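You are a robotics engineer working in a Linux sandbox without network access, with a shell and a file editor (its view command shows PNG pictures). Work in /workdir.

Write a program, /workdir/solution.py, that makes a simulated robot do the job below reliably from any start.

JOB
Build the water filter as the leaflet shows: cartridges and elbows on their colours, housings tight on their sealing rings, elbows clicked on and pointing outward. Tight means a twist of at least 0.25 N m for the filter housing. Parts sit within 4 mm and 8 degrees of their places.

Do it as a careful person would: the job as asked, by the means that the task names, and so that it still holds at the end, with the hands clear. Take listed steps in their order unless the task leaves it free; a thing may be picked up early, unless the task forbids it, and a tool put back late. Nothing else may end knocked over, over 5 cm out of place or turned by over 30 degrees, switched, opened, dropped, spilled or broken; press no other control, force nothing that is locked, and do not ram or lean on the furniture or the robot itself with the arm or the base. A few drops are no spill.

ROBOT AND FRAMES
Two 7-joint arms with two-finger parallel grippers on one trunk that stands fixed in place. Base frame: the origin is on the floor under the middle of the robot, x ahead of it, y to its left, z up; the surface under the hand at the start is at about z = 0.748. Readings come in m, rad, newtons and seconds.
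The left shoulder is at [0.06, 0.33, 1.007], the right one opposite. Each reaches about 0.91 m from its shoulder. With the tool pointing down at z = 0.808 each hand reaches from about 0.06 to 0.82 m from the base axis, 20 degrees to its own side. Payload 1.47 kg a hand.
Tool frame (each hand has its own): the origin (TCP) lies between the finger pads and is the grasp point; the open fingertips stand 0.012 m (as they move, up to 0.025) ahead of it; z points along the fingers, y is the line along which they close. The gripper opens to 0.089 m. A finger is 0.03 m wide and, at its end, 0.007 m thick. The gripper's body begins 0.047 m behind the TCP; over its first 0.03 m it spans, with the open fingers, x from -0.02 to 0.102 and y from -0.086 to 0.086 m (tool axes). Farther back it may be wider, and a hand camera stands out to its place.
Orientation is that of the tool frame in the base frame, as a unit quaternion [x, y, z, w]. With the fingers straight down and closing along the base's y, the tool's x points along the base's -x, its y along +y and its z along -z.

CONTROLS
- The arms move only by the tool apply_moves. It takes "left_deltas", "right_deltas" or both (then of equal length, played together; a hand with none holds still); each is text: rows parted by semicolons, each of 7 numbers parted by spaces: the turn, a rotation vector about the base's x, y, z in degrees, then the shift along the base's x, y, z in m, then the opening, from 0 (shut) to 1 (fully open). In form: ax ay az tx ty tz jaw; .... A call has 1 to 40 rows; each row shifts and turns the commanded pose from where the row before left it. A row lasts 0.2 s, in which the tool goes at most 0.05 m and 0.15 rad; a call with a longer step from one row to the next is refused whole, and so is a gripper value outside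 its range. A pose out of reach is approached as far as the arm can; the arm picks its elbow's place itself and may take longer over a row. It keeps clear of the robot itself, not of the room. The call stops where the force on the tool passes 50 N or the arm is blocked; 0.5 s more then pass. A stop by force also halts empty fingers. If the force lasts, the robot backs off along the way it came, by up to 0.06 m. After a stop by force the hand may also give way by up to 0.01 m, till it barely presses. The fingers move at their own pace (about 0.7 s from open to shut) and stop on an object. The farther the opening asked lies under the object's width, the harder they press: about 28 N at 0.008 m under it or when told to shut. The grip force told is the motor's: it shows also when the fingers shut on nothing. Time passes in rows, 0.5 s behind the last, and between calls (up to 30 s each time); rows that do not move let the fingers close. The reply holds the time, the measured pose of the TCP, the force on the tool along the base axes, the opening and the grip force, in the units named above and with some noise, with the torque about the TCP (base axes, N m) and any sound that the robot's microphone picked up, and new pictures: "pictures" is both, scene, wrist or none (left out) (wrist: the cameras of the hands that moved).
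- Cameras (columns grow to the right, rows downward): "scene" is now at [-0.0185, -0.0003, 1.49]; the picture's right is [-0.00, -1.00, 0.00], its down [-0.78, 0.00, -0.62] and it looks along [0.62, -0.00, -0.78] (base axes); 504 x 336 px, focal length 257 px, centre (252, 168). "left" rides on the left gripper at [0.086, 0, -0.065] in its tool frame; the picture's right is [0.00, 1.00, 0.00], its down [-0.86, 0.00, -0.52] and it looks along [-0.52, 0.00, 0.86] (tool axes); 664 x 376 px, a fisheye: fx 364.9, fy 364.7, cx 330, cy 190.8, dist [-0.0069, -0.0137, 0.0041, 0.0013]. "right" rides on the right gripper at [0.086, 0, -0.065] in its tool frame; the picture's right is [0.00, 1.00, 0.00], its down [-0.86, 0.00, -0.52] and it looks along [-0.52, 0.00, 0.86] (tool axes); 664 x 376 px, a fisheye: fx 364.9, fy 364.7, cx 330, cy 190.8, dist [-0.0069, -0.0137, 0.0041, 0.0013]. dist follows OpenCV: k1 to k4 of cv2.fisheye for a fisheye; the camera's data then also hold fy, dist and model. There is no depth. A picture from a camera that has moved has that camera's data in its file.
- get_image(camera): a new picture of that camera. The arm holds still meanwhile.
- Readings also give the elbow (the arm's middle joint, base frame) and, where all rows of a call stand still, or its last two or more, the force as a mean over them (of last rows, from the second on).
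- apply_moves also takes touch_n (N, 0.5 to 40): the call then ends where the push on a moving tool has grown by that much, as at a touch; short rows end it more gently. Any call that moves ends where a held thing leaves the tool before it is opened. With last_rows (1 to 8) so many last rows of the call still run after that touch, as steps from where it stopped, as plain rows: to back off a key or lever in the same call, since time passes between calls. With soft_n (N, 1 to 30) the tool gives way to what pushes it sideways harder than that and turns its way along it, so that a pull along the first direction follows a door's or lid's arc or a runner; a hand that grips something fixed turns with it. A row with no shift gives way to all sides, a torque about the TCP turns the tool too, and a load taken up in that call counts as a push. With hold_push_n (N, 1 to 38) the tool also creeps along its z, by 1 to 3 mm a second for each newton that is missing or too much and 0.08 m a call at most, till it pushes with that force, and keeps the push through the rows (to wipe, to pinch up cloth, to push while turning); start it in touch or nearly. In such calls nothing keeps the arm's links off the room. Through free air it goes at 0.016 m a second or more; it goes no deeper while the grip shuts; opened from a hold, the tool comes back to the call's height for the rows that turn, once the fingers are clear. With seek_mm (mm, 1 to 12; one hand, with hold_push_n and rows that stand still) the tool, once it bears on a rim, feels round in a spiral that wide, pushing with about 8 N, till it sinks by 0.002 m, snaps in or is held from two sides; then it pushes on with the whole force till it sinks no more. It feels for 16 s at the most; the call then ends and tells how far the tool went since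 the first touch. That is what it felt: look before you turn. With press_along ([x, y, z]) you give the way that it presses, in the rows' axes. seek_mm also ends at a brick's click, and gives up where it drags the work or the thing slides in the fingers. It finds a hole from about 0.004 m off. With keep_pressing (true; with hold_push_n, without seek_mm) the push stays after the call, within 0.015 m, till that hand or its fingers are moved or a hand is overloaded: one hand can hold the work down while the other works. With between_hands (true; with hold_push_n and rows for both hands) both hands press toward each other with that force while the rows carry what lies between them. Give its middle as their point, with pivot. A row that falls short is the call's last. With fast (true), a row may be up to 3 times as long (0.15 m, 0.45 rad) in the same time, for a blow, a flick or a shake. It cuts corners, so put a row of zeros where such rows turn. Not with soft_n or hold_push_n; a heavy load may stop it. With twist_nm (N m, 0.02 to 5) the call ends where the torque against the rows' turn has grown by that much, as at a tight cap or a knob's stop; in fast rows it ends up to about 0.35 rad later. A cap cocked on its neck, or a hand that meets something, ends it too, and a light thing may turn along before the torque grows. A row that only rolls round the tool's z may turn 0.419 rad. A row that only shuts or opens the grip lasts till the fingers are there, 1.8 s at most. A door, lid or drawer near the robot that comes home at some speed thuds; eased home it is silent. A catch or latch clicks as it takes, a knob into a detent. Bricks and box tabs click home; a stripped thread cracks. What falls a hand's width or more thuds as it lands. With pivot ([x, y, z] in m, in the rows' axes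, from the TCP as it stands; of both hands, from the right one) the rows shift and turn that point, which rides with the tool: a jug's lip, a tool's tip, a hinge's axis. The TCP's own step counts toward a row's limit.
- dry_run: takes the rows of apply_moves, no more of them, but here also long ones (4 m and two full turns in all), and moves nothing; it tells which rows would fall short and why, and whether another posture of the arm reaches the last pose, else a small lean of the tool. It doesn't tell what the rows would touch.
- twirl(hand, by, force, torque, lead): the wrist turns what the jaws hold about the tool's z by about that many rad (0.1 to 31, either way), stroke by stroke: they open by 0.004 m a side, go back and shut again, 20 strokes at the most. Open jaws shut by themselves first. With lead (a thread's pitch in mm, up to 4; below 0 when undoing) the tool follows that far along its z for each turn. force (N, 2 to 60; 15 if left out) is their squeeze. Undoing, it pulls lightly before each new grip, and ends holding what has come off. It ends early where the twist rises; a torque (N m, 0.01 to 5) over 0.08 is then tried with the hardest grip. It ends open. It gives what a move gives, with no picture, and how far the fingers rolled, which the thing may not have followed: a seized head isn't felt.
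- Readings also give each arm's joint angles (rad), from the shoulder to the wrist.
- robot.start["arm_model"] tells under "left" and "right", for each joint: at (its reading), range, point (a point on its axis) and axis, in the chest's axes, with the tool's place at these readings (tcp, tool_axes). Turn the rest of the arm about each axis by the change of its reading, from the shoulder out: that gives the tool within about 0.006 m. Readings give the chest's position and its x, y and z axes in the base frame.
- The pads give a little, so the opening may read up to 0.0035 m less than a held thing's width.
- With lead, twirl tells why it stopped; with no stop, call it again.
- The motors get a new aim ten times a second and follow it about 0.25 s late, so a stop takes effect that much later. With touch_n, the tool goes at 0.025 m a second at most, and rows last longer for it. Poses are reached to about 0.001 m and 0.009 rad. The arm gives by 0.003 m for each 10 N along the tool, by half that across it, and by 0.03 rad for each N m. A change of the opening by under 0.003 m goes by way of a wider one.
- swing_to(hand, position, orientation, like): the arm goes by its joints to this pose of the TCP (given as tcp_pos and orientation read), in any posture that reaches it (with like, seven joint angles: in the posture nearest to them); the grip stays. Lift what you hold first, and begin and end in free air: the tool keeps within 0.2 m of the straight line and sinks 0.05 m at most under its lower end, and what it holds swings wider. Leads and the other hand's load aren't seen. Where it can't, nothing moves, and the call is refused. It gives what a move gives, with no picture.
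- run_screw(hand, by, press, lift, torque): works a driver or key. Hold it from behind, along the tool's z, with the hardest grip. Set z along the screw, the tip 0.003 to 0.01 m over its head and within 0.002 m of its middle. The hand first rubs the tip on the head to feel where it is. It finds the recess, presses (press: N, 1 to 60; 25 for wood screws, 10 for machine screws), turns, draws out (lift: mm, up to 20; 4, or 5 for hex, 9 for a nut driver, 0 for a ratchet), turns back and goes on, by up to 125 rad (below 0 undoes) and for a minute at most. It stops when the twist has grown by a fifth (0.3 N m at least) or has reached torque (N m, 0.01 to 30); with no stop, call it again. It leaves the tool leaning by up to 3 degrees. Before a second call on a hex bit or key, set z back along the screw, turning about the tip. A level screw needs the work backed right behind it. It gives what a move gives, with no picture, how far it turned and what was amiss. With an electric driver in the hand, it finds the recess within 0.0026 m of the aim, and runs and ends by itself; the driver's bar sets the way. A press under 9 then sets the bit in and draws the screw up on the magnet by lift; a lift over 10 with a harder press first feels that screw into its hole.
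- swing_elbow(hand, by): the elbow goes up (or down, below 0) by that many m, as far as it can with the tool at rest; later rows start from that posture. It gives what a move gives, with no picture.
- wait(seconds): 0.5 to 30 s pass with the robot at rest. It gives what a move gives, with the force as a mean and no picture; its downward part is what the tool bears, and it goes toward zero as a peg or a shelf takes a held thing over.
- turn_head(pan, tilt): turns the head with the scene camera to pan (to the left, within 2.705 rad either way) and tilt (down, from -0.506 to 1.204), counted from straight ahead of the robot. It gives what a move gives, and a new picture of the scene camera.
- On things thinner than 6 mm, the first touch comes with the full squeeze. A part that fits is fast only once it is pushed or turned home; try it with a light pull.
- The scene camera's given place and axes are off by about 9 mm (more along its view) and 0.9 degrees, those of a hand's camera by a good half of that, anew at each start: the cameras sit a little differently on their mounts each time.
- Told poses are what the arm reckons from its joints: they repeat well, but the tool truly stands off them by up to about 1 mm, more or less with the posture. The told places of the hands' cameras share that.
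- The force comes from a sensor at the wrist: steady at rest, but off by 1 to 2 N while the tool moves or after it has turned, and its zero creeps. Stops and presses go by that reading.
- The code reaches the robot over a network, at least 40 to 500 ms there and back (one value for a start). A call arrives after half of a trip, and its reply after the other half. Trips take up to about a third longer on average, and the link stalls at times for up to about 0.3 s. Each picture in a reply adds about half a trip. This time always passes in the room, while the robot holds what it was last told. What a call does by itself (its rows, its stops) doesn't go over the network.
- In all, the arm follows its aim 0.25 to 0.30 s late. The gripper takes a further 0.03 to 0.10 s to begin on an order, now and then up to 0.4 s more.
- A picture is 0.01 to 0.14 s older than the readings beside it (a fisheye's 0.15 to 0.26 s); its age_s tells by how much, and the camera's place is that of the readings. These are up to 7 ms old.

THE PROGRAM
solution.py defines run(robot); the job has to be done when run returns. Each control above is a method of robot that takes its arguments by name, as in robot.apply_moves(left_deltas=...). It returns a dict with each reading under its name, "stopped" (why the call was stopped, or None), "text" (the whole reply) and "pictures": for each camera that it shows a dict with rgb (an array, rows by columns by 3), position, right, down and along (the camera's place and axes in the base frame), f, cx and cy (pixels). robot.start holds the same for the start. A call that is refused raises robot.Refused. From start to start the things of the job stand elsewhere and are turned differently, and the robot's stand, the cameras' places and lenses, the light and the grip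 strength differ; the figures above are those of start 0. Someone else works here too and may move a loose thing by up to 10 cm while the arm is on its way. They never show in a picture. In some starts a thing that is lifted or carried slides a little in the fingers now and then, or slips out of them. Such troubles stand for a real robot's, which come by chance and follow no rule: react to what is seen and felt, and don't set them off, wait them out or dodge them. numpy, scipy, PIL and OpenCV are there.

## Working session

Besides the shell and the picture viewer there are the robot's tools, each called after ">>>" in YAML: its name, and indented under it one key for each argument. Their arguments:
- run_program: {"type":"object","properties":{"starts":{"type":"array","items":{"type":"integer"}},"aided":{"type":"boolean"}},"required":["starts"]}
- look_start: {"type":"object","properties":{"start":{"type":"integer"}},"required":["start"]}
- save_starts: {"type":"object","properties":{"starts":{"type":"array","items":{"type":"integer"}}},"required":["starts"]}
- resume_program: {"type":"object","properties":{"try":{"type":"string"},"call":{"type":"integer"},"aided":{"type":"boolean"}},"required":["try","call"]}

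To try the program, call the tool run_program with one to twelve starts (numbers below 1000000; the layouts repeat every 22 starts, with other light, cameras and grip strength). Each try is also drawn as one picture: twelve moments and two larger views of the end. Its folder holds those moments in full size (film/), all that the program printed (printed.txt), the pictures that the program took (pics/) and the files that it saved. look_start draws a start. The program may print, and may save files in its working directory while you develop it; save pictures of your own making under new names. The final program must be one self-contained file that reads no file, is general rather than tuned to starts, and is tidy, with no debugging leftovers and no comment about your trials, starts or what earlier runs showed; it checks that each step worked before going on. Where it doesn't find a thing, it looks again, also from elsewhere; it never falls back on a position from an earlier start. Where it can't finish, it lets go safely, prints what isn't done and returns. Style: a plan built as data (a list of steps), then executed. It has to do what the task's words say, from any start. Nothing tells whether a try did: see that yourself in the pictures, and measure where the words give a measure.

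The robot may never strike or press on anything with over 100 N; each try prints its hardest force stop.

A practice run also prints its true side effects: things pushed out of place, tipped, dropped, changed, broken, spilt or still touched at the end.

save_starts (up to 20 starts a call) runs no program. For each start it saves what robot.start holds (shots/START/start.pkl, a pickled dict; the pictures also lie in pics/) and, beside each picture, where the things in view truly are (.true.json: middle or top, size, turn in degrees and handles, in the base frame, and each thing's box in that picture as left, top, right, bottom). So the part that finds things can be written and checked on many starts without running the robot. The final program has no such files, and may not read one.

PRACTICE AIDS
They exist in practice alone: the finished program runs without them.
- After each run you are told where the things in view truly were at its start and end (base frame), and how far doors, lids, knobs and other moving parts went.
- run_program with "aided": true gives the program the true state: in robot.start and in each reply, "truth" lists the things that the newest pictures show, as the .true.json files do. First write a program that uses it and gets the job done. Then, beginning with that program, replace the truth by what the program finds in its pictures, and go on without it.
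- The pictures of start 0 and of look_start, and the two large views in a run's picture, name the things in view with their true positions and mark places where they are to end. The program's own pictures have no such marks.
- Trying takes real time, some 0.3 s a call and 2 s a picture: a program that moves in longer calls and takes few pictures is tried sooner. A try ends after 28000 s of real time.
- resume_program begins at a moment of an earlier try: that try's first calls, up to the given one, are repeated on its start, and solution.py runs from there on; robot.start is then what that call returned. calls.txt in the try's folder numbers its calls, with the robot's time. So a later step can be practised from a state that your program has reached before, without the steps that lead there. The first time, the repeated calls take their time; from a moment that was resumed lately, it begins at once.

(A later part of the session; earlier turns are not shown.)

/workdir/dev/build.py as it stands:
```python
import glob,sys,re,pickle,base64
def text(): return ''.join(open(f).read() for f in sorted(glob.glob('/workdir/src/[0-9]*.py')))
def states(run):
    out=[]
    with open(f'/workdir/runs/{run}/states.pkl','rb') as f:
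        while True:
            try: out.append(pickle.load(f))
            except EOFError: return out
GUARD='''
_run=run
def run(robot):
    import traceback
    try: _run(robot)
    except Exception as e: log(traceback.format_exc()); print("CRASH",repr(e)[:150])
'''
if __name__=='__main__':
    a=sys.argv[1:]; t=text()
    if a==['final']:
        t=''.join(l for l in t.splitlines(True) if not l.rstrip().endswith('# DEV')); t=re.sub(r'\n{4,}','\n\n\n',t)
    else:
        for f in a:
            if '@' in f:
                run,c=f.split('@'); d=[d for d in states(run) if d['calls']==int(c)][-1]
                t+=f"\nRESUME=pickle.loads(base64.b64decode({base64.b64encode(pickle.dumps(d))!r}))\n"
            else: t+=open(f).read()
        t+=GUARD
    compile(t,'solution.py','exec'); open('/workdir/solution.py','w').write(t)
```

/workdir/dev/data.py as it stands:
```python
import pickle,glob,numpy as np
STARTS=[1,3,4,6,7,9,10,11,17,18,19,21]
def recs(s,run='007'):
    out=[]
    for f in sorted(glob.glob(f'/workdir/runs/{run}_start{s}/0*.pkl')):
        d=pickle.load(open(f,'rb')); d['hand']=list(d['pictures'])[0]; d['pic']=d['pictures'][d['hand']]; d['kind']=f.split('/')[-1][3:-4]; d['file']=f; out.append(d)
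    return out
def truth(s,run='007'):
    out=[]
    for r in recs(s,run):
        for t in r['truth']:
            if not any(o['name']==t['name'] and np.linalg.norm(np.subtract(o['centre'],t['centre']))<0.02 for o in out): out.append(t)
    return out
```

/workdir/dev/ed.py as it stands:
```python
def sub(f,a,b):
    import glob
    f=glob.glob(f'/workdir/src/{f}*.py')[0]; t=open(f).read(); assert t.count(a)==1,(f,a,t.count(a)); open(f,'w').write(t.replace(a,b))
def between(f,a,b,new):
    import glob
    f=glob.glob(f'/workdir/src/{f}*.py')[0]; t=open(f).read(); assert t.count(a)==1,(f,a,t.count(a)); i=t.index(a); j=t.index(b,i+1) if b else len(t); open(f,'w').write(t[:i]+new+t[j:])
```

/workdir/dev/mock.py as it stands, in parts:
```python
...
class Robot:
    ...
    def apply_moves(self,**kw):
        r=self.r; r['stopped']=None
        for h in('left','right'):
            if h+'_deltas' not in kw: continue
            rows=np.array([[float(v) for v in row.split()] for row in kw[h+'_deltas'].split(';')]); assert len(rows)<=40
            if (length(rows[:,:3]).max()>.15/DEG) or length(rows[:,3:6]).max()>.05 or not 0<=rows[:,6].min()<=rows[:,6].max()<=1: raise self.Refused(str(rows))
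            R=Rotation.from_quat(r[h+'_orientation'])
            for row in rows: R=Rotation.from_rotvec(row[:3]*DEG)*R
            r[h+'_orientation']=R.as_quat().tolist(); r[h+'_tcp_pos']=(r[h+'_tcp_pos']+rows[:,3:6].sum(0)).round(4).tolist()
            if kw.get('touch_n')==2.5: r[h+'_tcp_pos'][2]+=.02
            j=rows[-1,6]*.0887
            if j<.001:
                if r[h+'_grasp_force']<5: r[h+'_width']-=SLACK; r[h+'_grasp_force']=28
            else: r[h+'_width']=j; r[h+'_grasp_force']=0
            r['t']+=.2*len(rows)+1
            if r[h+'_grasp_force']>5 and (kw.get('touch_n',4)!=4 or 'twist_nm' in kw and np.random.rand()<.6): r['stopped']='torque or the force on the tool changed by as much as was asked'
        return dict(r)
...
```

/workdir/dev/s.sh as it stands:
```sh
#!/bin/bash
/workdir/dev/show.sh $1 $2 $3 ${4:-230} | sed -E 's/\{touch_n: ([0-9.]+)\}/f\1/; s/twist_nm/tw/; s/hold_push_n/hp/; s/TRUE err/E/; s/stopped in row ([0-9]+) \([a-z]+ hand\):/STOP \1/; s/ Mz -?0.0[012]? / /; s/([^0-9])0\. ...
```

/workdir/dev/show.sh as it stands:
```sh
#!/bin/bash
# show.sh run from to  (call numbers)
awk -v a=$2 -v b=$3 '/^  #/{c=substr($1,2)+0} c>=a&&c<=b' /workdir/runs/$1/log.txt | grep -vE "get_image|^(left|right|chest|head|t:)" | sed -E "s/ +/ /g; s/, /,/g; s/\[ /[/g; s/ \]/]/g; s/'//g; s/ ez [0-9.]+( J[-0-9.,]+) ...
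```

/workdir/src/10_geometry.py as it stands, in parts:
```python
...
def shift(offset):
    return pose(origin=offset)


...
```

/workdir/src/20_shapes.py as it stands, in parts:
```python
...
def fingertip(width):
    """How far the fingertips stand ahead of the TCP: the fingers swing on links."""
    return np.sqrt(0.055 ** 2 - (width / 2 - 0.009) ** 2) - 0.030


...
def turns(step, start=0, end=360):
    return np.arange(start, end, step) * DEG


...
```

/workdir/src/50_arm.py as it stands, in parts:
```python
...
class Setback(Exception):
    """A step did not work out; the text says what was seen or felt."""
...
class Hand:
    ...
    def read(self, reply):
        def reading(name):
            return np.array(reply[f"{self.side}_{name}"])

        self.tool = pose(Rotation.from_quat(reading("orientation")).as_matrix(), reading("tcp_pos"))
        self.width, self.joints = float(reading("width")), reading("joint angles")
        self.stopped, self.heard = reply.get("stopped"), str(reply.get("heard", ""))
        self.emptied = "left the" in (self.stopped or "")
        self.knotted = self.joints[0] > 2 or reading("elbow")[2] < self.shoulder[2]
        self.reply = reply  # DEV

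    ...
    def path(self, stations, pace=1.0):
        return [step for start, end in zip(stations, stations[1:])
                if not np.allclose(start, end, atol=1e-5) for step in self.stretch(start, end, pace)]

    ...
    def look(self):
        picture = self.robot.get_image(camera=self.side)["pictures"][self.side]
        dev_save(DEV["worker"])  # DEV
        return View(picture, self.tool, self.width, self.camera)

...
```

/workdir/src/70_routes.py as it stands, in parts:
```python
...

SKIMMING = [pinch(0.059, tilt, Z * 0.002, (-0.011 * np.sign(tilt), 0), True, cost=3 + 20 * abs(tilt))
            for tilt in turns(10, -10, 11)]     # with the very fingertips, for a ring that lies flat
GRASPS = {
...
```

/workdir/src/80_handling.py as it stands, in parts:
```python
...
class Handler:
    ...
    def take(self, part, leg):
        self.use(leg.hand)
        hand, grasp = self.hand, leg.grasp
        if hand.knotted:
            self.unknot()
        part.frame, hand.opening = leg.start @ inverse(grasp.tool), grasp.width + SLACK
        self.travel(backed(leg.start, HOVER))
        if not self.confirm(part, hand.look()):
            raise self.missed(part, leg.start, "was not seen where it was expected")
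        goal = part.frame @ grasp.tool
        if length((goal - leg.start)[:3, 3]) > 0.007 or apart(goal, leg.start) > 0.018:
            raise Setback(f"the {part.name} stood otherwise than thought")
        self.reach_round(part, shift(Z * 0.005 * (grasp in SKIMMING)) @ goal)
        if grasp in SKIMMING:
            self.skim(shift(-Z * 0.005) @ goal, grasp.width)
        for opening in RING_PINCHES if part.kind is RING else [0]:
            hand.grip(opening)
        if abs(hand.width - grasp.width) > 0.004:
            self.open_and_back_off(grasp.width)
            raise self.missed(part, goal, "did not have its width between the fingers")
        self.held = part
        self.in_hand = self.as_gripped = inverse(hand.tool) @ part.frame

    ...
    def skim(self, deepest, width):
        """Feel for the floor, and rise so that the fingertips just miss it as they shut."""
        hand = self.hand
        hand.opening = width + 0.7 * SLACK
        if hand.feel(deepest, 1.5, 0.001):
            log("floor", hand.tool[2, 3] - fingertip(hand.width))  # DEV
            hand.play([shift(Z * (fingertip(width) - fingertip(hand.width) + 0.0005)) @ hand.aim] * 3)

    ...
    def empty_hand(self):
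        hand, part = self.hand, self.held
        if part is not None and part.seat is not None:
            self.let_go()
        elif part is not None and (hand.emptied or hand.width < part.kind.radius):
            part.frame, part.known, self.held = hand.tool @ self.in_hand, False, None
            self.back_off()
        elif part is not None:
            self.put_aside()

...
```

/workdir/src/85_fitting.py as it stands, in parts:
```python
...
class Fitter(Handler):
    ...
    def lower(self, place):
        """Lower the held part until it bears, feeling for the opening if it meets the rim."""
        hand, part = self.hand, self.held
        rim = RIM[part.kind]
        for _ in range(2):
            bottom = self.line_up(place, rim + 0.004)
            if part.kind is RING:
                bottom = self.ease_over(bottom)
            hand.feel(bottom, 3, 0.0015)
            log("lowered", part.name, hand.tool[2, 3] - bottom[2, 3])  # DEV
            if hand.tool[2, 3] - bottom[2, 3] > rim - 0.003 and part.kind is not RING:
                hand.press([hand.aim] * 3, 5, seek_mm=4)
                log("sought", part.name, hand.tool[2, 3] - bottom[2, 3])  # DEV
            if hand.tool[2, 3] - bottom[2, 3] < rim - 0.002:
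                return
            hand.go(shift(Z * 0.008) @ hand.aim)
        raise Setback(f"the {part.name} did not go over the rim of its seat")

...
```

```bash
cd /workdir && dev/s.sh 030_start36 76 240 150 | grep "^leg\|^SET\|^inspect\|^floor\|^===\|^VERIFY\|^ease" | cut -c1-135
```

```text
inspect ring .746 [.252 .726 .261] [-0. -1.2 -0.] E [1. -1.3 .7] at [.391,-.1,.774] tilt 0/1.2 yaw -91.0
===== 2
leg ring right tilt 10 w .059 cost 6.512 6.513 13.03 to [.392 -.1 .748] [0. 0. 1.] False
floor .750
inspect ring .777 [-3.8 -.5 21.7] [.033 1.098 .006] E [.6 -.3 2.6] at [.391,-.099,.75] tilt 0/1.2 yaw -90.0
===== 2
leg ring right tilt 10 w .059 cost 6.514 6.513 13.03 to [.392 -.1 .748] [0. 0. 1.] False
floor .750
SETBACK the right hand STOP 3 the held thing left the tool; the commanded pose is now the measured one
===== 0
leg ring right tilt -10 w .059 cost 6.522 6.521 13.04 to [.392 -.1 .748] [0. 0. 1.] False
floor .749
inspect ring .721 [.432 -.578 .043] [-.314 -.462 .055] E [.5 -1.5 1.3] at [.392,-.098,.774] tilt 0/.2 yaw -91.0
===== 2
leg ring right tilt 10 w .059 cost 6.512 6.513 13.03 to [.392 -.1 .748] [0. 0. 1.] False
floor .75
SETBACK the right hand STOP 3 the held thing left the tool; the commanded pose is now the measured one
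===== x
leg ring right tilt 0 w .059 cost 3.021 3.843 12.63 to [.564 -.041 .768] [0. 0. 1.] False
inspect ring .132 [-2.8 2.2 2.6] [10.3 16.9 0.] E [.7 -88.5 23.5] at [.566,.049,.77] tilt 0/19.8 yaw -91.0
inspect ring .521 [-10.7 .2 -.9] [-.3 39. -0.] E [-1.2 -89.6 30.] at [.566,.049,.77] tilt 0/39.1 yaw -91.0
SETBACK the ring sits too far askew in the fingers
leg ring right tilt 0 w .059 cost 3.001 3.843 12.61 to [.564 -.041 .768] [0. 0. 1.] False
floor .748
inspect ring .753 [.888 -.078 -.118] [.2 -1.4 -0.] E [1.2 -1.3 .2] at [.563,-.04,.795] tilt 0/1.1 yaw -139.0
leg ring right tilt 15 w .059 cost 1.083 2.76 3.842 to [.721 -.044 .804] [0. 0. 1.] True
inspect ring .289 [3.7 -1.8 2.1] [-9. -9. -2.4] E [159.8 -4. 62.6] at [.563,-.04,.77] tilt 0/12.8 yaw -135.0
inspect ring .419 [-6.3 -6.7 21.4] [-23. -14.3 -6.1] E [153.8 -4.9 41.9] at [.563,-.04,.77] tilt 0/27.7 yaw -135.0
SETBACK the ring was not made out between the fingers
```

```bash
cd /workdir && dev/s.sh 030_start36 93 101 150 | cut -c1-110; echo; dev/s.sh 030_start36 148 192 150 | grep -v "^review\|^inspect" | cut -c1-120
```

```text
 #93 r n10 f5 p [.391,-.0946,.7777] F [.1,.2,.1] w .0688 0 T[.391,-.099,.75] 0/-91
 #94 r n13 f1.5 p [.3912,-.094,.77] F [.0,.0,.2] w .066 0 TOUCH 11 T[.391,-.099,.75] 0/-91
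floor .750
 #95 r n3 p [.3912,-.0939,.7718] F [-.2,.0,-.1] w .066 .1 T[.391,-.099,.75] 0/-91
 #96 r n2 p [.3913,-.0938,.772] F [.2,.1,.7] w .0588 1.1 T[.391,-.099,.75] 0/-91
 #97 r n2 p [.3913,-.0938,.7719] F [-.5,.1,-.1] w .0628 .1 T[.391,-.099,.75] 0/-91
 #98 r n2 p [.3914,-.0938,.7721] F [.0,-.2,.6] w .0588 1.8 T[.391,-.099,.75] 0/-91
 #99 r n15 p [.3921,-.0932,.7957] F [-.1,-.2,.3] w .0576 0 T[.391,-.099,.75] 0/-90
inspect ring .777 [-3.8 -.5 21.7] [.033 1.098 .006] E [.6 -.3 2.6] at [.391,-.099,.75] tilt 0/1.2 yaw -90.0
 #101 r n5 p [.3923,-.0926,.8008] F [-.2,.1,-.3] w .0576 0 T[.391,-.099,.75] 0/-90

 #148 r n3 p [.3932,-.0917,.8392] F [-.2,.2,-.3] w .0576 0 T[.39,-.099,.75] 0/-91
 #149 r n22 p [.3094,-.1481,.9886] F [-.4,-.3,-.6] w .0884 .2 T[.39,-.099,.75] 0/-91
 #151 r n11 p [.3092,-.008,.9884] F [-.2,.1,-.8] w .0884 0 T[.39,-.099,.75] 0/-91
found dark line ring .946 [.389 -.099 .749] [-.000 .001 1.] False E [-.6 -.1 1.3] at [.39,-.099,.75] tilt 0/.1 yaw -91.0
leg ring right tilt 0 w .059 cost 3.021 3.843 12.63 to [.564 -.041 .768] [0. 0. 1.] False
 #153 r n17 p [.3895,-.0988,.8173] F [-.2,-.3,.2] w .0696 .1 T[.39,-.099,.75] 0/-91
confirm ring .864 [1.194 -.865 .550] [.140 -.422 .049] E [.5 -1. 1.9] at [.39,-.099,.75] tilt 0/.5 yaw -91.0
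 #155 r n10 f5 p [.3899,-.0996,.7782] F [.0,-.1,.0] w .0696 0 T[.437,-.146,.75] 0/-90
 #156 r n13 f1.5 p [.3905,-.0994,.7681] F [.1,.0,.1] w .0664 0 T[.437,-.146,.75] 0/-90
 #157 r n2 p [.3905,-.0994,.7689] F [-.7,-1.1,3.2] w .0588 1.5 T[.437,-.146,.75] 0/-90
 #158 r n2 p [.3906,-.0993,.7683] F [.1,.3,.7] w .0628 .1 T[.437,-.146,.75] 0/-90
 #159 r n2 p [.3911,-.099,.7694] F [-.5,-.9,4.2] w .0564 1.6 T[.437,-.146,.75] 0/-90
 #160 r n18 p [.5647,-.0391,.8129] F [.2,.1,-.1] w .058 .1 T[.566,.049,.77] 0/-91
SETBACK the ring sits too far askew in the fingers
 #162 r n18 p [.3917,.0004,.8061] F [.2,.1,.1] w .058 0 T[.437,-.146,.75] 0/-90
 #163 r n32 f2.5 p [.392,.0001,.769] F [.3,.2,.5] w .058 .4 TOUCH 27 T[.437,-.146,.75] 0/-90
 #164 r n2 p [.392,.0001,.769] F [-.2,.1,.1] w .068 0 T[.437,-.146,.75] 0/-90
 #165 r n7 p [.3923,.0003,.8141] F [.0,.1,.0] w .068 0 T[.437,-.146,.75] 0/-90
 #166 r n13 p [.298,-.06,.9877] F [-.5,.3,-1.1] w .0888 .1 T[.437,-.146,.75] 0/-90
 #168 r n11 p [.298,.0801,.9874] F [-.3,.2,-.8] w .0888 0 T[.566,.049,.77] 0/-91
found dark line ring .934 [.436 -.145 .748] [-.001 .004 1.] False E [-.8 .2 1.] at [.437,-.146,.75] tilt 0/.3 yaw -90.0
leg ring right tilt 0 w .059 cost 3.001 3.843 12.61 to [.564 -.041 .768] [0. 0. 1.] False
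 #170 r n20 p [.4358,-.1448,.8168] F [-.1,-.1,.1] w .0688 .1 T[.437,-.146,.75] 0/-90
confirm ring .860 [.646 -.582 .247] [.311 -.223 .172] E [-.1 -.4 1.3] at [.437,-.146,.75] tilt 0/.3 yaw -90.0
 #172 r n10 f5 p [.4368,-.1454,.7771] F [.0,.0,-.2] w .0688 .1 T[.437,-.146,.75] 0/-90
 #173 r n13 f1.5 p [.4373,-.1454,.7675] F [.0,-.1,.0] w .066 .3 TOUCH 13 T[.437,-.146,.75] 0/-90
floor .748
 #174 r n3 p [.4373,-.1457,.7696] F [.3,.2,.0] w .066 0 T[.437,-.146,.75] 0/-90
 #175 r n2 p [.4374,-.1457,.7696] F [-.4,.2,.0] w .0588 1.6 T[.437,-.145,.75] 0/-89
 #176 r n2 p [.4373,-.1457,.7696] F [-.1,.3,-.1] w .0628 0 T[.437,-.145,.75] 0/-89
 #177 r n2 p [.4373,-.1456,.7696] F [.1,.0,-.1] w .0588 2.2 T[.437,-.145,.751] 0/-89
 #178 r n21 p [.5646,-.0412,.8134] F [.1,.0,.1] w .0588 2 T[.563,-.04,.795] 0/-139
 #180 r n5 p [.5646,-.0415,.796] F [.1,-.1,.0] w .0588 1.9 T[.564,-.04,.778] 1/-139
 #181 r n21 f2.5 p [.565,-.0415,.7883] F [-.3,.3,-.1] w .0588 2 TOUCH 7 T[.564,-.04,.77] 0/-139
 #182 r n2 p [.5642,-.0414,.7885] F [.0,-.2,-.1] w .0688 .1 T[.564,-.04,.77] 0/-139
 #183 r n7 p [.5637,-.0413,.8338] F [-.3,.2,-.1] w .0688 .1 T[.564,-.04,.77] 0/-139
leg ring right tilt 15 w .059 cost 1.083 2.76 3.842 to [.721 -.044 .804] [0. 0. 1.] True
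 #184 r n14 p [.5563,-.0419,.8293] F [-.4,.1,-.3] w .0688 0 T[.564,-.04,.77] 0/-139
confirm ring .875 [-.600 -.144 .736] [.176 -.330 .024] E [.3 -1.7 1.] at [.564,-.04,.77] tilt 0/.3 yaw -139.0
 #186 r n11 f5 p [.556,-.0419,.7854] F [.6,-.2,.1] w .0688 .1 T[.564,-.04,.77] 0/-139
 #187 r n2 p [.5559,-.0419,.7854] F [.3,-.1,-.2] w .0588 2.7 T[.564,-.04,.77] 1/-139
 #188 r n2 p [.5559,-.0419,.7854] F [.3,-.1,.1] w .0628 0 T[.564,-.04,.77] 0/-139
 #189 r n2 p [.5559,-.0419,.7854] F [.2,.0,.1] w .0588 2 T[.564,-.04,.77] 0/-139
 #190 r n17 p [.713,-.0467,.849] F [-.2,-.2,-.1] w .0576 0 T[.563,-.04,.77] 0/-135
SETBACK the ring was not made out between the fingers
```

```bash
cd /workdir && python - <<'EOF'
import sys; sys.path.insert(0,'/workdir/dev')
from ed import *
sub('70','for tilt in turns(10, -10, 11)]     # with','for tilt in turns(6, -6, 7)]    # with')
sub('70','cost=3 + 20 * abs(tilt))','cost=3 + 30 * abs(tilt))')
sub('80','fingertip(hand.width) + 0.0005)','fingertip(hand.width) + 0.0002)')
sub('80','self.skim(shift(-Z * 0.005) @ goal','self.skim(shift(-Z * 0.008) @ goal')
sub('50','''        self.emptied = "left the" in (self.stopped or "")
''','''        self.emptied = "left the" in (self.stopped or "")
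        self.gripping = reading("grasp_force") > 0.6 and self.width > 0.008 and not self.emptied
''')
sub('80','if abs(hand.width - grasp.width) > 0.004:','if abs(hand.width - grasp.width) > 0.004:')
sub('80','''        hand, part = self.hand, self.held
        view = hand.look()
''','''        hand, part = self.hand, self.held
        if not hand.gripping:
            raise Setback(f"the {part.name} is no longer between the fingers")
        view = hand.look()
''')
sub('80','elif part is not None and (hand.emptied or hand.width < part.kind.radius):','elif part is not None and not hand.gripping:')
EOF
python dev/build.py; cd dev; sed -i "s/if kw.get('touch_n')==2.5: r/if kw.get('touch_n')==2.5 and rows[:,5].sum()>0: r[h+'_tcp_pos'][2]-=rows[:,5].sum()\n            elif kw.get('touch_n')==2.5: r/; s/else: r\[h+'_width'\]=j; r\[h+'_grasp_force'\]=0/else: r[h+'_width']=j; r[h+'_grasp_force']=2*(abs(j-.0575)<1e-4)/" mock.py;  export OMP_NUM_THREADS=1 OPENBLAS_NUM_THREADS=1; timeout 250 python mock.py 3 2>&1 | grep -i "SETBACK\|error\|done\|built\|File" | head; cd ..; grep -h "^pulled" runs/024*/log.txt | awk '{printf "%.1f ",$2*1000}'; echo; grep -h "^turned" runs/024*/log.txt | awk '{printf "%d ",$2}'; echo; grep -A45 "===== screw on the housing at the blue" runs/024_start35/log.txt | tail -1 | cut -c1-10;  dev/s.sh 024_start35 362 396 130 | grep -v "n2 .* w .06[89]\|n5 " | cut -c1-120; grep -B3 -A1 -m1 "^pulled" runs/024_start35/log.txt | cut -c1-150
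```

```text
The water filter is built.
0.0 0.0 0.1 0.0 0.0 0.1 0.0 0.0 0.0 0.0 0.0 0.0 0.0 0.0 0.0 0.0 0.0 0.0 0.0 0.0 
748 748 740 750 749 749 740 745 741 741 750 749 741 750 749 739 750 749 749 756 750 749 753 739 740 741 745 741 749 
  #347 t95
 #363 r n3 p [.7321,-.0502,.8906] F [-.3,.1,-.4] w .0689 .1 T[.732,-.047,.854] 0/-44
 #364 r n2 p [.7323,-.0503,.8908] F [-.4,.3,-.1] Mz -.03 w .0589 26.7 T[.732,-.047,.854] 0/-44
 #365 r n23 {hp: 4,tw: .15} p [.7302,-.0477,.8897] F [-2.3,-.9,4.3] Mz .07 w .0589 27.1 T[.732,-.047,.853
stroke 78.91 [.203 .160 -0.]
 #367 r n14 p [.7324,-.0511,.8876] F [.0,.0,.0] w .0691 0 T[.732,-.047,.853] 0/-123
 #369 r n3 p [.7323,-.05,.8916] F [-.3,.1,-.3] w .0691 .1 T[.732,-.047,.853] 0/-123
 #370 r n2 p [.7323,-.05,.8917] F [-.3,.2,-.3] w .0589 26.6 T[.732,-.047,.853] 0/-123
 #371 r n23 {hp: 4,tw: .15} p [.7305,-.0479,.8909] F [-3.0,-1.0,5.0] w .0589 26.4 T[.732,-.047,.85
stroke 79.11 [-.158 -.136 0.]
 #373 r n14 p [.7322,-.0506,.8881] F [-.2,.4,.0] Mz -.03 w .0691 .2 T[.732,-.047,.852] 0/158
 #375 r n3 p [.7327,-.0498,.8912] F [-.2,.1,-.1] w .0691 0 T[.732,-.047,.852] 0/158
 #376 r n2 p [.7323,-.0496,.8913] F [.5,1.0,-.4] Mz -.06 w .0589 26.7 T[.732,-.047,.852] 0/158
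 #377 r n23 {hp: 4,tw: .15} p [.731,-.0479,.8902] F [-2.0,.1,4.0] Mz .08 w .0589 26.7 T[.732,-.047,.851] 
stroke 78.92 [.011 -.100 0.]
 #379 r n14 p [.7328,-.0507,.8878] F [-.4,.2,.2] Mz -.03 w .0689 0 T[.732,-.047,.851] 0/79
 #381 r n3 p [.7326,-.0506,.891] F [-.2,-.1,-.3] w .0689 0 T[.732,-.047,.851] 0/79
 #382 r n2 p [.7324,-.0506,.8912] F [-1.2,-1.2,.6] Mz .03 w .0589 27.2 T[.732,-.047,.851] 0/79
 #383 r n23 {hp: 4,tw: .15} p [.73,-.0479,.8904] F [-2.0,-.7,4.0] Mz .08 w .0589 26.4 T[.732,-.047,.85] 0
stroke 79.25 [.147 .159 0.]
 #385 r n14 p [.732,-.0499,.8878] F [-.5,.3,.1] Mz -.03 w .0691 0 T[.732,-.047,.85] 0/0
 #387 r n3 p [.7327,-.0505,.8915] F [-.3,.5,-.2] Mz -.03 w .0691 .1 T[.732,-.047,.85] 0/0
 #388 r n2 p [.7324,-.0504,.8918] F [-1.4,-.5,.7] w .0583 27 T[.732,-.047,.85] 0/-1
 #389 r n23 {hp: 4,tw: .15} p [.7321,-.05,.8916] F [-.5,1.4,.3] Mz -.28 w .0583 26.6 stopped in row 6 (righ
stroke 12.25 [0. 0. -0.]
 #391 r n3 p [.7323,-.0501,.8902] F [-.2,.1,-.3] w .0689 0 T[.732,-.047,.85] 0/-13
 #393 r n2 p [.7324,-.0506,.8911] F [-2.0,.6,.5] Mz -.06 w .0589 26.4 T[.732,-.047,.85] 0/-13
 #394 r n39 {hp: 4,tw: .38} p [.7323,-.0506,.8911] F [-.5,2.0,-.1] Mz -.44 w .0589 26.7 stopped in row 4 (r
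stroke 1.502 [-0. -0. 0.]
turned 745.7
  #38 t136 l n10 {'hold_push_n': 15, 'press_along': [0, 0, -1]} p [0.7031, 0.1873, 0.8344] F [-7.9, 3.2, 15.2] M [0.15, 0.24, -0.01] w 0.02 27.1 ez 1.
  #39 t137 l n13 {'touch_n': 2.5} p [0.7031, 0.1874, 0.8344] F [-0.1, 0.0, 0.7] M [0.07, -0.05, -0.03] w 0.02 27.1 ez 1.12 J0.2,1.0,0.2,0.9,-0.4,1.4,2
  #40 t138 l n13 {'touch_n': 2.5} p [0.7031, 0.1873, 0.8344] F [-0.9, 0.8, -0.4] M [0.08, -0.07, -0.02] w 0.02 27 ez 1.12 J0.2,1.0,0.2,0.9,-0.4,1.4,2.
pulled 0
  #41 t139 l n2  p [0.7031, 0.1874, 0.8344] F [-0.6, 0.1, -0.2] M [0.08, -0.05, -0.01] w 0.02 26.8 ez 1.12 J0.2,1.0,0.2,0.9,-0.4,1.4,2.2   T[0.702, 0.
```

```bash
cd /workdir && grep -ho "'heard': '[^']*'" runs/024*/log.txt | sort | uniq -c; grep -h "twist_nm': 0.38" runs/024*/log.txt | sed -E 's/.*M \[[^,]*, [^,]*, ([^]]*)\].*/\1/' | tr '\n' ' '; ls runs/024_start35; cat runs/024_start35/calls.txt | sed -n '394,395p' | cut -c1-300
```

```text
     20 'heard': 'snap'
      2 'heard': 'thud'
0.03 -0.28 -0.19 -0.17 -0.11 -0.29 -0.27 0.29 0.1 -0.21 -0.2 -0.19 0.31 -0.01 -0.1 0.12 0.08 -0.2 -0.13 0.02 -0.36 0.04 0.05 0.06 -0.29 -0.04 -0.44 0.0 -0.28 calls.txt
film
film.png
log.txt
pics
printed.txt
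solution.py
states.pkl
394 1054.4 s apply_moves
395 1055.6 s apply_moves
```

>>> run_program:
  starts: [36,37,38,39,40,41,42,43,44,45]
  aided: true

```text
start 36: the program ran to its end; ended at 2874 s after 793 calls; force stops 0; side effects: none; picture: runs/031_start36/film.png
truly, at the start (base frame, m): filter base middle [0.711, 0.046, 0.79], turned -91.0 degrees; sealing ring middle [0.568, 0.139, 0.77], turned -91.0 degrees; white filter cartridge middle [0.556, 0.279, 0.8], turned 56.0 degrees; sealing ring middle [0.566, 0.049, 0.77], turned -91.0 degrees; black filter cartridge middle [0.681, 0.345, 0.8], turned 179.0 degrees; sealing ring middle [0.565, -0.041, 0.77], turned -91.0 degrees; blue filter cartridge middle [0.791, 0.251, 0.8], turned -46.0 degrees; filter housing middle [0.543, -0.262, 0.809], turned -5.0 degrees; filter housing middle [0.574, -0.152, 0.809], turned 150.0 degrees; filter housing middle [0.648, -0.251, 0.809], turned -68.0 degrees; red elbow connector middle [0.669, -0.182, 0.776], turned -169.0 degrees; blue elbow connector middle [0.506, 0.333, 0.764], turned -36.0 degrees; green draining board middle [0.661, 0.047, 0.758], turned -91.0 degrees
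truly, at the end (base frame, m): filter base middle [0.711, 0.046, 0.79], turned -91.0 degrees; sealing ring middle [0.725, 0.134, 0.798], turned -162.0 degrees; white filter cartridge middle [0.724, 0.134, 0.836], turned 14.0 degrees; black filter cartridge middle [0.723, 0.046, 0.836], turned 137.0 degrees; sealing ring middle [0.723, 0.046, 0.803], turned -112.0 degrees; blue filter cartridge middle [0.791, 0.251, 0.8], turned -46.0 degrees; filter housing middle [0.543, -0.262, 0.809], turned -5.0 degrees; filter housing middle [0.723, 0.046, 0.854], turned -115.0 degrees; filter housing middle [0.725, 0.134, 0.85], turned -22.0 degrees; red elbow connector middle [0.696, 0.198, 0.815], turned -91.0 degrees; blue elbow connector middle [0.691, -0.105, 0.816], turned -91.0 degrees
click on the red elbow at the red spigot: the right hand stopped in row 22 (right hand): the held thing left the tool; the commanded pose is now the measured one
click on the red elbow at the red spigot: the left hand stopped in row 26 (left hand): the held thing left the tool; the commanded pose is now the measured one
click on the red elbow at the red spigot: the red elbow cannot be gripped where it is
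slip on the ring at the black neck: the ring was not seen home on its place
slip on the ring at the blue neck: no ring was found
slip on the ring at the blue neck: no ring was found
slip on the ring at the blue neck: no ring was found
slip on the ring at the blue neck: no ring was found
slip on the ring at the blue neck: no ring was found
slip on the ring at the blue neck: no ring was found
slip on the ring at the blue neck: no ring was found
slip on the ring at the blue neck: no ring was found
slip on the ring at the blue neck: no ring was found
slip on the ring at the blue neck: no ring was found
screw on the housing at the black neck: the housing was not seen home on its place
Not done: slip on the ring at the blue neck
Not done: slip on the blue cartridge at the blue neck
Not done: screw on the housing at the blue neck

start 37: the program ran to its end; ended at 989 s after 358 calls; force stops 0; side effects: none; picture: runs/031_start37/film.png
truly, at the start (base frame, m): filter base middle [0.669, 0.018, 0.79], turned -91.0 degrees; sealing ring middle [0.526, 0.11, 0.77], turned -91.0 degrees; white filter cartridge middle [0.424, 0.1, 0.788], turned -16.0 degrees; sealing ring middle [0.524, 0.02, 0.77], turned -91.0 degrees; black filter cartridge middle [0.647, 0.291, 0.8], turned -48.0 degrees; sealing ring middle [0.523, -0.07, 0.77], turned -91.0 degrees; blue filter cartridge middle [0.479, 0.277, 0.8], turned -23.0 degrees; filter housing middle [0.534, -0.369, 0.777], turned -178.0 degrees; filter housing middle [0.723, -0.299, 0.809], turned -4.0 degrees; filter housing middle [0.646, -0.213, 0.809], turned 179.0 degrees; red elbow connector middle [0.467, -0.192, 0.776], turned -60.0 degrees; blue elbow connector middle [0.575, 0.321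, 0.776], turned -120.0 degrees; green draining board middle [0.619, 0.018, 0.758], turned -91.0 degrees
truly, at the end (base frame, m): filter base middle [0.669, 0.017, 0.79], turned -91.0 degrees; sealing ring middle [0.683, 0.105, 0.798], turned -162.0 degrees; white filter cartridge middle [0.683, 0.106, 0.836], turned -6.0 degrees; sealing ring middle [0.681, 0.017, 0.798], turned -172.0 degrees; black filter cartridge middle [0.681, 0.018, 0.836], turned -149.0 degrees; blue filter cartridge middle [0.679, -0.071, 0.836], turned -114.0 degrees; filter housing middle [0.679, -0.071, 0.85], turned 38.0 degrees; filter housing middle [0.682, 0.105, 0.85], turned -20.0 degrees; filter housing middle [0.681, 0.017, 0.85], turned -98.0 degrees; red elbow connector middle [0.654, 0.169, 0.816], turned -91.0 degrees; blue elbow connector middle [0.648, -0.134, 0.816], turned -92.0 degrees
The water filter is built.

start 38: the program ran to its end; ended at 1041 s after 373 calls; force stops 0; side effects: none; picture: runs/031_start38/film.png
truly, at the start (base frame, m): filter base middle [0.66, 0.102, 0.79], turned -88.0 degrees; sealing ring middle [0.511, 0.186, 0.77], turned -88.0 degrees; white filter cartridge middle [0.468, 0.381, 0.8], turned 83.0 degrees; sealing ring middle [0.515, 0.096, 0.77], turned -88.0 degrees; black filter cartridge middle [0.743, 0.384, 0.8], turned 109.0 degrees; sealing ring middle [0.519, 0.006, 0.77], turned -88.0 degrees; blue filter cartridge middle [0.531, 0.274, 0.8], turned -154.0 degrees; filter housing middle [0.476, -0.163, 0.809], turned -61.0 degrees; filter housing middle [0.643, -0.215, 0.809], turned 90.0 degrees; filter housing middle [0.76, -0.18, 0.809], turned 81.0 degrees; red elbow connector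 middle [0.415, 0.091, 0.764], turned -86.0 degrees; blue elbow connector middle [0.522, -0.051, 0.776], turned -82.0 degrees
truly, at the end (base frame, m): filter base middle [0.659, 0.101, 0.79], turned -88.0 degrees; sealing ring middle [0.668, 0.19, 0.798], turned -166.0 degrees; white filter cartridge middle [0.668, 0.19, 0.836], turned 5.0 degrees; sealing ring middle [0.671, 0.102, 0.798], turned -165.0 degrees; black filter cartridge middle [0.672, 0.102, 0.836], turned 70.0 degrees; blue filter cartridge middle [0.674, 0.014, 0.836], turned 139.0 degrees; filter housing middle [0.674, 0.014, 0.85], turned 171.0 degrees; filter housing middle [0.668, 0.19, 0.85], turned 115.0 degrees; filter housing middle [0.671, 0.102, 0.85], turned 118.0 degrees; red elbow connector middle [0.636, 0.252, 0.815], turned -88.0 degrees; blue elbow connector middle [0.646, -0.051, 0.816], turned -88.0 degrees
screw on the housing at the white neck: the left hand stopped in row 9 (left hand): the held thing left the tool; the commanded pose is now the measured one
The water filter is built.

start 39: the program ran to its end; ended at 1287 s after 458 calls; force stops 0; side effects: none; picture: runs/031_start39/film.png
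truly, at the start (base frame, m): filter base middle [0.67, -0.06, 0.79], turned -90.0 degrees; sealing ring middle [0.525, 0.03, 0.77], turned -90.0 degrees; white filter cartridge middle [0.76, -0.133, 0.8], turned -103.0 degrees; sealing ring middle [0.525, -0.06, 0.77], turned -90.0 degrees; black filter cartridge middle [0.56, 0.181, 0.8], turned -143.0 degrees; sealing ring middle [0.525, -0.15, 0.77], turned -90.0 degrees; blue filter cartridge middle [0.662, 0.199, 0.8], turned -30.0 degrees; filter housing middle [0.418, -0.117, 0.797], turned 119.0 degrees; filter housing middle [0.639, -0.46, 0.777], turned 5.0 degrees; filter housing middle [0.82, -0.344, 0.777], turned -91.0 degrees; red elbow connector middle [0.701, -0.268, 0.776], turned -22.0 degrees; blue elbow connector middle [0.418, -0.015, 0.764], turned 177.0 degrees; green draining board middle [0.62, -0.06, 0.758], turned -90.0 degrees
truly, at the end (base frame, m): filter base middle [0.669, -0.06, 0.79], turned -90.0 degrees; sealing ring middle [0.681, 0.029, 0.798], turned -170.0 degrees; white filter cartridge middle [0.682, 0.028, 0.836], turned -74.0 degrees; black filter cartridge middle [0.681, -0.059, 0.836], turned 151.0 degrees; blue filter cartridge middle [0.681, -0.147, 0.836], turned -70.0 degrees; filter housing middle [0.681, 0.028, 0.85], turned -113.0 degrees; filter housing middle [0.681, -0.148, 0.85], turned 82.0 degrees; filter housing middle [0.681, -0.06, 0.85], turned -89.0 degrees; red elbow connector middle [0.651, 0.092, 0.816], turned -90.0 degrees; blue elbow connector middle [0.591, -0.158, 0.769], turned 40.0 degrees
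click on the blue elbow at the blue spigot: the right hand stopped in row 40 (right hand): the held thing left the tool; the commanded pose is now the measured one
click on the blue elbow at the blue spigot: the blue elbow cannot be gripped where it is
click on the blue elbow at the blue spigot: the blue elbow cannot be gripped where it is
click on the blue elbow at the blue spigot: the blue elbow cannot be gripped where it is
click on the blue elbow at the blue spigot: the blue elbow cannot be gripped where it is
click on the blue elbow at the blue spigot: the blue elbow cannot be gripped where it is
click on the blue elbow at the blue spigot: the blue elbow cannot be gripped where it is
click on the blue elbow at the blue spigot: the blue elbow cannot be gripped where it is
click on the blue elbow at the blue spigot: the blue elbow cannot be gripped where it is
click on the blue elbow at the blue spigot: the blue elbow cannot be gripped where it is
screw on the housing at the white neck: the right hand stopped in row 15 (right hand): the held thing left the tool; the commanded pose is now the measured one
Not done: click on the blue elbow at the blue spigot
Not done: look over the blue elbow at the blue spigot

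start 40: the program ran to its end; ended at 1034 s after 368 calls; force stops 0; side effects: none; picture: runs/031_start40/film.png
truly, at the start (base frame, m): filter base middle [0.716, 0.173, 0.79], turned -91.0 degrees; sealing ring middle [0.572, 0.265, 0.77], turned -91.0 degrees; white filter cartridge middle [0.465, 0.224, 0.788], turned -39.0 degrees; sealing ring middle [0.571, 0.175, 0.77], turned -91.0 degrees; black filter cartridge middle [0.563, 0.495, 0.8], turned -149.0 degrees; sealing ring middle [0.57, 0.085, 0.77], turned -91.0 degrees; blue filter cartridge middle [0.652, 0.475, 0.8], turned -173.0 degrees; filter housing middle [0.568, -0.149, 0.809], turned 173.0 degrees; filter housing middle [0.523, -0.05, 0.809], turned -129.0 degrees; filter housing middle [0.696, -0.083, 0.809], turned 102.0 degrees; red elbow connector middle [0.692, -0.237, 0.764], turned -69.0 degrees; blue elbow connector middle [0.835, 0.436, 0.764], turned -61.0 degrees; green draining board middle [0.666, 0.174, 0.758], turned -91.0 degrees
truly, at the end (base frame, m): filter base middle [0.715, 0.173, 0.79], turned -91.0 degrees; sealing ring middle [0.728, 0.262, 0.798], turned -150.0 degrees; white filter cartridge middle [0.728, 0.262, 0.836], turned -49.0 degrees; black filter cartridge middle [0.727, 0.173, 0.836], turned -100.0 degrees; blue filter cartridge middle [0.726, 0.086, 0.836], turned 157.0 degrees; filter housing middle [0.726, 0.085, 0.85], turned -154.0 degrees; filter housing middle [0.728, 0.261, 0.85], turned -35.0 degrees; filter housing middle [0.727, 0.173, 0.85], turned 136.0 degrees; red elbow connector middle [0.698, 0.325, 0.816], turned -90.0 degrees; blue elbow connector middle [0.695, 0.022, 0.816], turned -91.0 degrees
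The water filter is built.

start 41: the program ran to its end; ended at 1014 s after 395 calls; force stops 0; side effects: none; picture: runs/031_start41/film.png
truly, at the start (base frame, m): filter base middle [0.72, 0.14, 0.79], turned -90.0 degrees; sealing ring middle [0.575, 0.23, 0.77], turned -90.0 degrees; white filter cartridge middle [0.611, 0.421, 0.8], turned -176.0 degrees; sealing ring middle [0.575, 0.14, 0.77], turned -90.0 degrees; black filter cartridge middle [0.794, 0.349, 0.8], turned -132.0 degrees; sealing ring middle [0.575, 0.05, 0.77], turned -90.0 degrees; blue filter cartridge middle [0.596, 0.298, 0.8], turned 150.0 degrees; filter housing middle [0.471, -0.034, 0.797], turned -11.0 degrees; filter housing middle [0.8, -0.114, 0.809], turned -62.0 degrees; filter housing middle [0.613, -0.271, 0.778], turned -3.0 degrees; red elbow connector middle [0.761, -0.217, 0.764], turned -102.0 degrees; blue elbow connector middle [0.526, 0.389, 0.776], turned 155.0 degrees
truly, at the end (base frame, m): filter base middle [0.719, 0.14, 0.79], turned -90.0 degrees; sealing ring middle [0.731, 0.228, 0.798], turned -79.0 degrees; white filter cartridge middle [0.731, 0.229, 0.836], turned 163.0 degrees; sealing ring middle [0.732, 0.141, 0.798], turned -160.0 degrees; black filter cartridge middle [0.732, 0.14, 0.836], turned -142.0 degrees; blue filter cartridge middle [0.732, 0.052, 0.836], turned 101.0 degrees; filter housing middle [0.731, 0.228, 0.85], turned 73.0 degrees; filter housing middle [0.731, 0.14, 0.85], turned 92.0 degrees; filter housing middle [0.732, 0.052, 0.85], turned -119.0 degrees; red elbow connector middle [0.7, 0.292, 0.816], turned -90.0 degrees; blue elbow connector middle [0.702, -0.011, 0.816], turned -90.0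 degrees
click on the blue elbow at the blue spigot: the blue elbow was not seen where it was expected
The water filter is built.

start 42: the program ran to its end; ended at 2863 s after 896 calls; force stops 0; side effects: none; picture: runs/031_start42/film.png
truly, at the start (base frame, m): filter base middle [0.67, -0.01, 0.79], turned -90.0 degrees; sealing ring middle [0.525, 0.08, 0.77], turned -90.0 degrees; white filter cartridge middle [0.665, 0.36, 0.788], turned -95.0 degrees; sealing ring middle [0.525, -0.01, 0.77], turned -90.0 degrees; black filter cartridge middle [0.494, 0.273, 0.8], turned -26.0 degrees; sealing ring middle [0.525, -0.1, 0.77], turned -90.0 degrees; blue filter cartridge middle [0.826, 0.283, 0.765], turned 90.0 degrees; filter housing middle [0.785, -0.388, 0.777], turned 30.0 degrees; filter housing middle [0.752, -0.238, 0.809], turned -72.0 degrees; filter housing middle [0.419, -0.153, 0.797], turned 57.0 degrees; red elbow connector middle [0.758, -0.138, 0.776], turned -160.0 degrees; blue elbow connector middle [0.726, 0.336, 0.764], turned -149.0 degrees; green draining board middle [0.62, -0.01, 0.758], turned -90.0 degrees
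truly, at the end (base frame, m): filter base middle [0.67, -0.01, 0.79], turned -90.0 degrees; sealing ring middle [0.682, 0.078, 0.798], turned -169.0 degrees; white filter cartridge middle [0.682, 0.078, 0.836], turned -85.0 degrees; sealing ring middle [0.682, -0.01, 0.798], turned -119.0 degrees; black filter cartridge middle [0.682, -0.009, 0.836], turned -16.0 degrees; sealing ring middle [0.682, -0.01, 0.803], turned -119.0 degrees; blue filter cartridge middle [0.826, 0.283, 0.765], turned 90.0 degrees; filter housing middle [0.785, -0.388, 0.777], turned 30.0 degrees; filter housing middle [0.682, -0.01, 0.854], turned -2.0 degrees; filter housing middle [0.681, 0.078, 0.85], turned 28.0 degrees; red elbow connector middle [0.651, 0.142, 0.816], turned -90.0 degrees; blue elbow connector middle [0.652, -0.161, 0.816], turned -90.0 degrees
slip on the ring at the black neck: the ring was not seen home on its place
slip on the ring at the black neck: the ring is no longer between the fingers
slip on the ring at the blue neck: no ring was found
slip on the ring at the blue neck: no ring was found
slip on the ring at the blue neck: no ring was found
slip on the ring at the blue neck: no ring was found
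slip on the ring at the blue neck: no ring was found
slip on the ring at the blue neck: no ring was found
slip on the ring at the blue neck: no ring was found
slip on the ring at the blue neck: no ring was found
slip on the ring at the blue neck: no ring was found
slip on the ring at the blue neck: no ring was found
screw on the housing at the black neck: the housing was not seen home on its place
screw on the housing at the black neck: the housing was not seen home on its place
screw on the housing at the black neck: the housing was not seen home on its place
screw on the housing at the black neck: the housing was not seen home on its place
screw on the housing at the black neck: the housing was not seen home on its place
screw on the housing at the black neck: the housing was not seen home on its place
screw on the housing at the black neck: the housing was not seen home on its place
screw on the housing at the black neck: the housing was not seen home on its place
screw on the housing at the black neck: the housing was not seen home on its place
screw on the housing at the black neck: the housing was not seen home on its place
Not done: slip on the ring at the blue neck
Not done: slip on the blue cartridge at the blue neck
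Not done: screw on the housing at the black neck
Not done: screw on the housing at the blue neck

start 43: the program ran to its end; ended at 1017 s after 365 calls; force stops 0; side effects: none; picture: runs/031_start43/film.png
truly, at the start (base frame, m): filter base middle [0.681, 0.085, 0.79], turned 85.0 degrees; sealing ring middle [0.542, 0.157, 0.77], turned -90.0 degrees; white filter cartridge middle [0.757, 0.299, 0.8], turned -58.0 degrees; sealing ring middle [0.542, 0.067, 0.77], turned -90.0 degrees; black filter cartridge middle [0.412, 0.275, 0.766], turned -85.0 degrees; sealing ring middle [0.542, -0.023, 0.77], turned -90.0 degrees; blue filter cartridge middle [0.765, 0.363, 0.8], turned 27.0 degrees; filter housing middle [0.489, -0.212, 0.809], turned 33.0 degrees; filter housing middle [0.618, -0.245, 0.809], turned 129.0 degrees; filter housing middle [0.62, -0.141, 0.809], turned 25.0 degrees; red elbow connector middle [0.42, 0.115, 0.764], turned 43.0 degrees; blue elbow connector middle [0.512, 0.218, 0.776], turned -174.0 degrees; green draining board middle [0.637, 0.067, 0.758], turned -90.0 degrees
truly, at the end (base frame, m): filter base middle [0.68, 0.085, 0.79], turned 85.0 degrees; sealing ring middle [0.676, 0.174, 0.798], turned -155.0 degrees; white filter cartridge middle [0.66, -0.001, 0.836], turned -143.0 degrees; sealing ring middle [0.669, 0.087, 0.798], turned -165.0 degrees; black filter cartridge middle [0.668, 0.086, 0.836], turned -38.0 degrees; blue filter cartridge middle [0.676, 0.175, 0.836], turned -39.0 degrees; filter housing middle [0.676, 0.174, 0.85], turned 52.0 degrees; filter housing middle [0.66, -0.001, 0.85], turned -163.0 degrees; filter housing middle [0.668, 0.086, 0.85], turned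 -5.0 degrees; red elbow connector middle [0.685, -0.067, 0.816], turned 84.0 degrees; blue elbow connector middle [0.711, 0.235, 0.816], turned 84.0 degrees
The water filter is built.

start 44: the program ran to its end; ended at 1038 s after 402 calls; force stops 0; side effects: none; picture: runs/031_start44/film.png
truly, at the start (base frame, m): filter base middle [0.67, 0.04, 0.79], turned -90.0 degrees; sealing ring middle [0.525, 0.13, 0.77], turned -90.0 degrees; white filter cartridge middle [0.761, 0.141, 0.8], turned -176.0 degrees; sealing ring middle [0.525, 0.04, 0.77], turned -90.0 degrees; black filter cartridge middle [0.72, 0.405, 0.788], turned 33.0 degrees; sealing ring middle [0.525, -0.05, 0.77], turned -90.0 degrees; blue filter cartridge middle [0.478, 0.206, 0.8], turned 113.0 degrees; filter housing middle [0.405, -0.138, 0.777], turned 96.0 degrees; filter housing middle [0.757, -0.178, 0.809], turned 81.0 degrees; filter housing middle [0.556, -0.289, 0.809], turned -146.0 degrees; red elbow connector middle [0.45, -0.033, 0.764], turned -12.0 degrees; blue elbow connector middle [0.439, 0.12, 0.764], turned 0.0 degrees; green draining board middle [0.62, 0.04, 0.758], turned -90.0 degrees
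truly, at the end (base frame, m): filter base middle [0.669, 0.04, 0.79], turned -90.0 degrees; sealing ring middle [0.682, 0.129, 0.798], turned -160.0 degrees; white filter cartridge middle [0.681, 0.129, 0.836], turned 174.0 degrees; black filter cartridge middle [0.682, 0.04, 0.836], turned 15.0 degrees; blue filter cartridge middle [0.682, -0.048, 0.836], turned 63.0 degrees; filter housing middle [0.681, 0.128, 0.85], turned -162.0 degrees; filter housing middle [0.681, 0.04, 0.85], turned 145.0 degrees; filter housing middle [0.682, -0.048, 0.85], turned -52.0 degrees; red elbow connector middle [0.651, 0.192, 0.816], turned -90.0 degrees; blue elbow connector middle [0.652, -0.111, 0.816], turned -90.0 degrees
click on the red elbow at the red spigot: the red elbow was not seen home on its place
click on the red elbow at the red spigot: the red elbow was not seen where it was expected
screw on the housing at the blue neck: the right arm fell short of a pose
screw on the housing at the blue neck: the right arm fell short of a pose
The water filter is built.

start 45: the program ran to its end; ended at 3288 s after 826 calls; force stops 0; side effects: filter bowl is still touched; picture: runs/031_start45/film.png
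truly, at the start (base frame, m): filter base middle [0.68, 0.109, 0.79], turned -90.0 degrees; sealing ring middle [0.534, 0.198, 0.77], turned -90.0 degrees; white filter cartridge middle [0.853, 0.375, 0.766], turned 88.0 degrees; sealing ring middle [0.535, 0.108, 0.77], turned -90.0 degrees; black filter cartridge middle [0.441, 0.235, 0.788], turned 163.0 degrees; sealing ring middle [0.535, 0.018, 0.77], turned -90.0 degrees; blue filter cartridge middle [0.441, 0.321, 0.788], turned -161.0 degrees; filter housing middle [0.406, -0.141, 0.778], turned 93.0 degrees; filter housing middle [0.837, -0.198, 0.777], turned -94.0 degrees; filter housing middle [0.671, -0.302, 0.778], turned 180.0 degrees; red elbow connector middle [0.452, -0.073, 0.759], turned 89.0 degrees; blue elbow connector middle [0.762, 0.227, 0.776], turned -23.0 degrees; green draining board middle [0.63, 0.109, 0.758], turned -90.0 degrees
truly, at the end (base frame, m): filter base middle [0.679, 0.109, 0.79], turned -90.0 degrees; white filter cartridge middle [0.691, 0.196, 0.836], turned 18.0 degrees; sealing ring middle [0.692, 0.109, 0.798], turned -49.0 degrees; black filter cartridge middle [0.692, 0.109, 0.836], turned 163.0 degrees; sealing ring middle [0.691, 0.021, 0.798], turned -168.0 degrees; blue filter cartridge middle [0.691, 0.02, 0.836], turned 119.0 degrees; filter housing middle [0.691, 0.197, 0.85], turned -148.0 degrees; filter housing middle [-0.02, 0.06, 0.769], turned 176.0 degrees; filter housing middle [0.691, 0.109, 0.85], turned 27.0 degrees; red elbow connector middle [0.661, 0.26, 0.816], turned -90.0 degrees; blue elbow connector middle [0.662, -0.043, 0.815], turned -90.0 degrees
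screw on the housing at the black neck: the left hand stopped in row 10 (left hand): the held thing left the tool; the commanded pose is now the measured one
screw on the housing at the white neck: the housing was not seen where it was expected
screw on the housing at the blue neck: no housing was found
screw on the housing at the blue neck: no housing was found
screw on the housing at the blue neck: no housing was found
screw on the housing at the blue neck: no housing was found
screw on the housing at the blue neck: no housing was found
screw on the housing at the blue neck: no housing was found
screw on the housing at the blue neck: no housing was found
screw on the housing at the blue neck: no housing was found
screw on the housing at the blue neck: no housing was found
screw on the housing at the blue neck: no housing was found
Not done: screw on the housing at the blue neck
```

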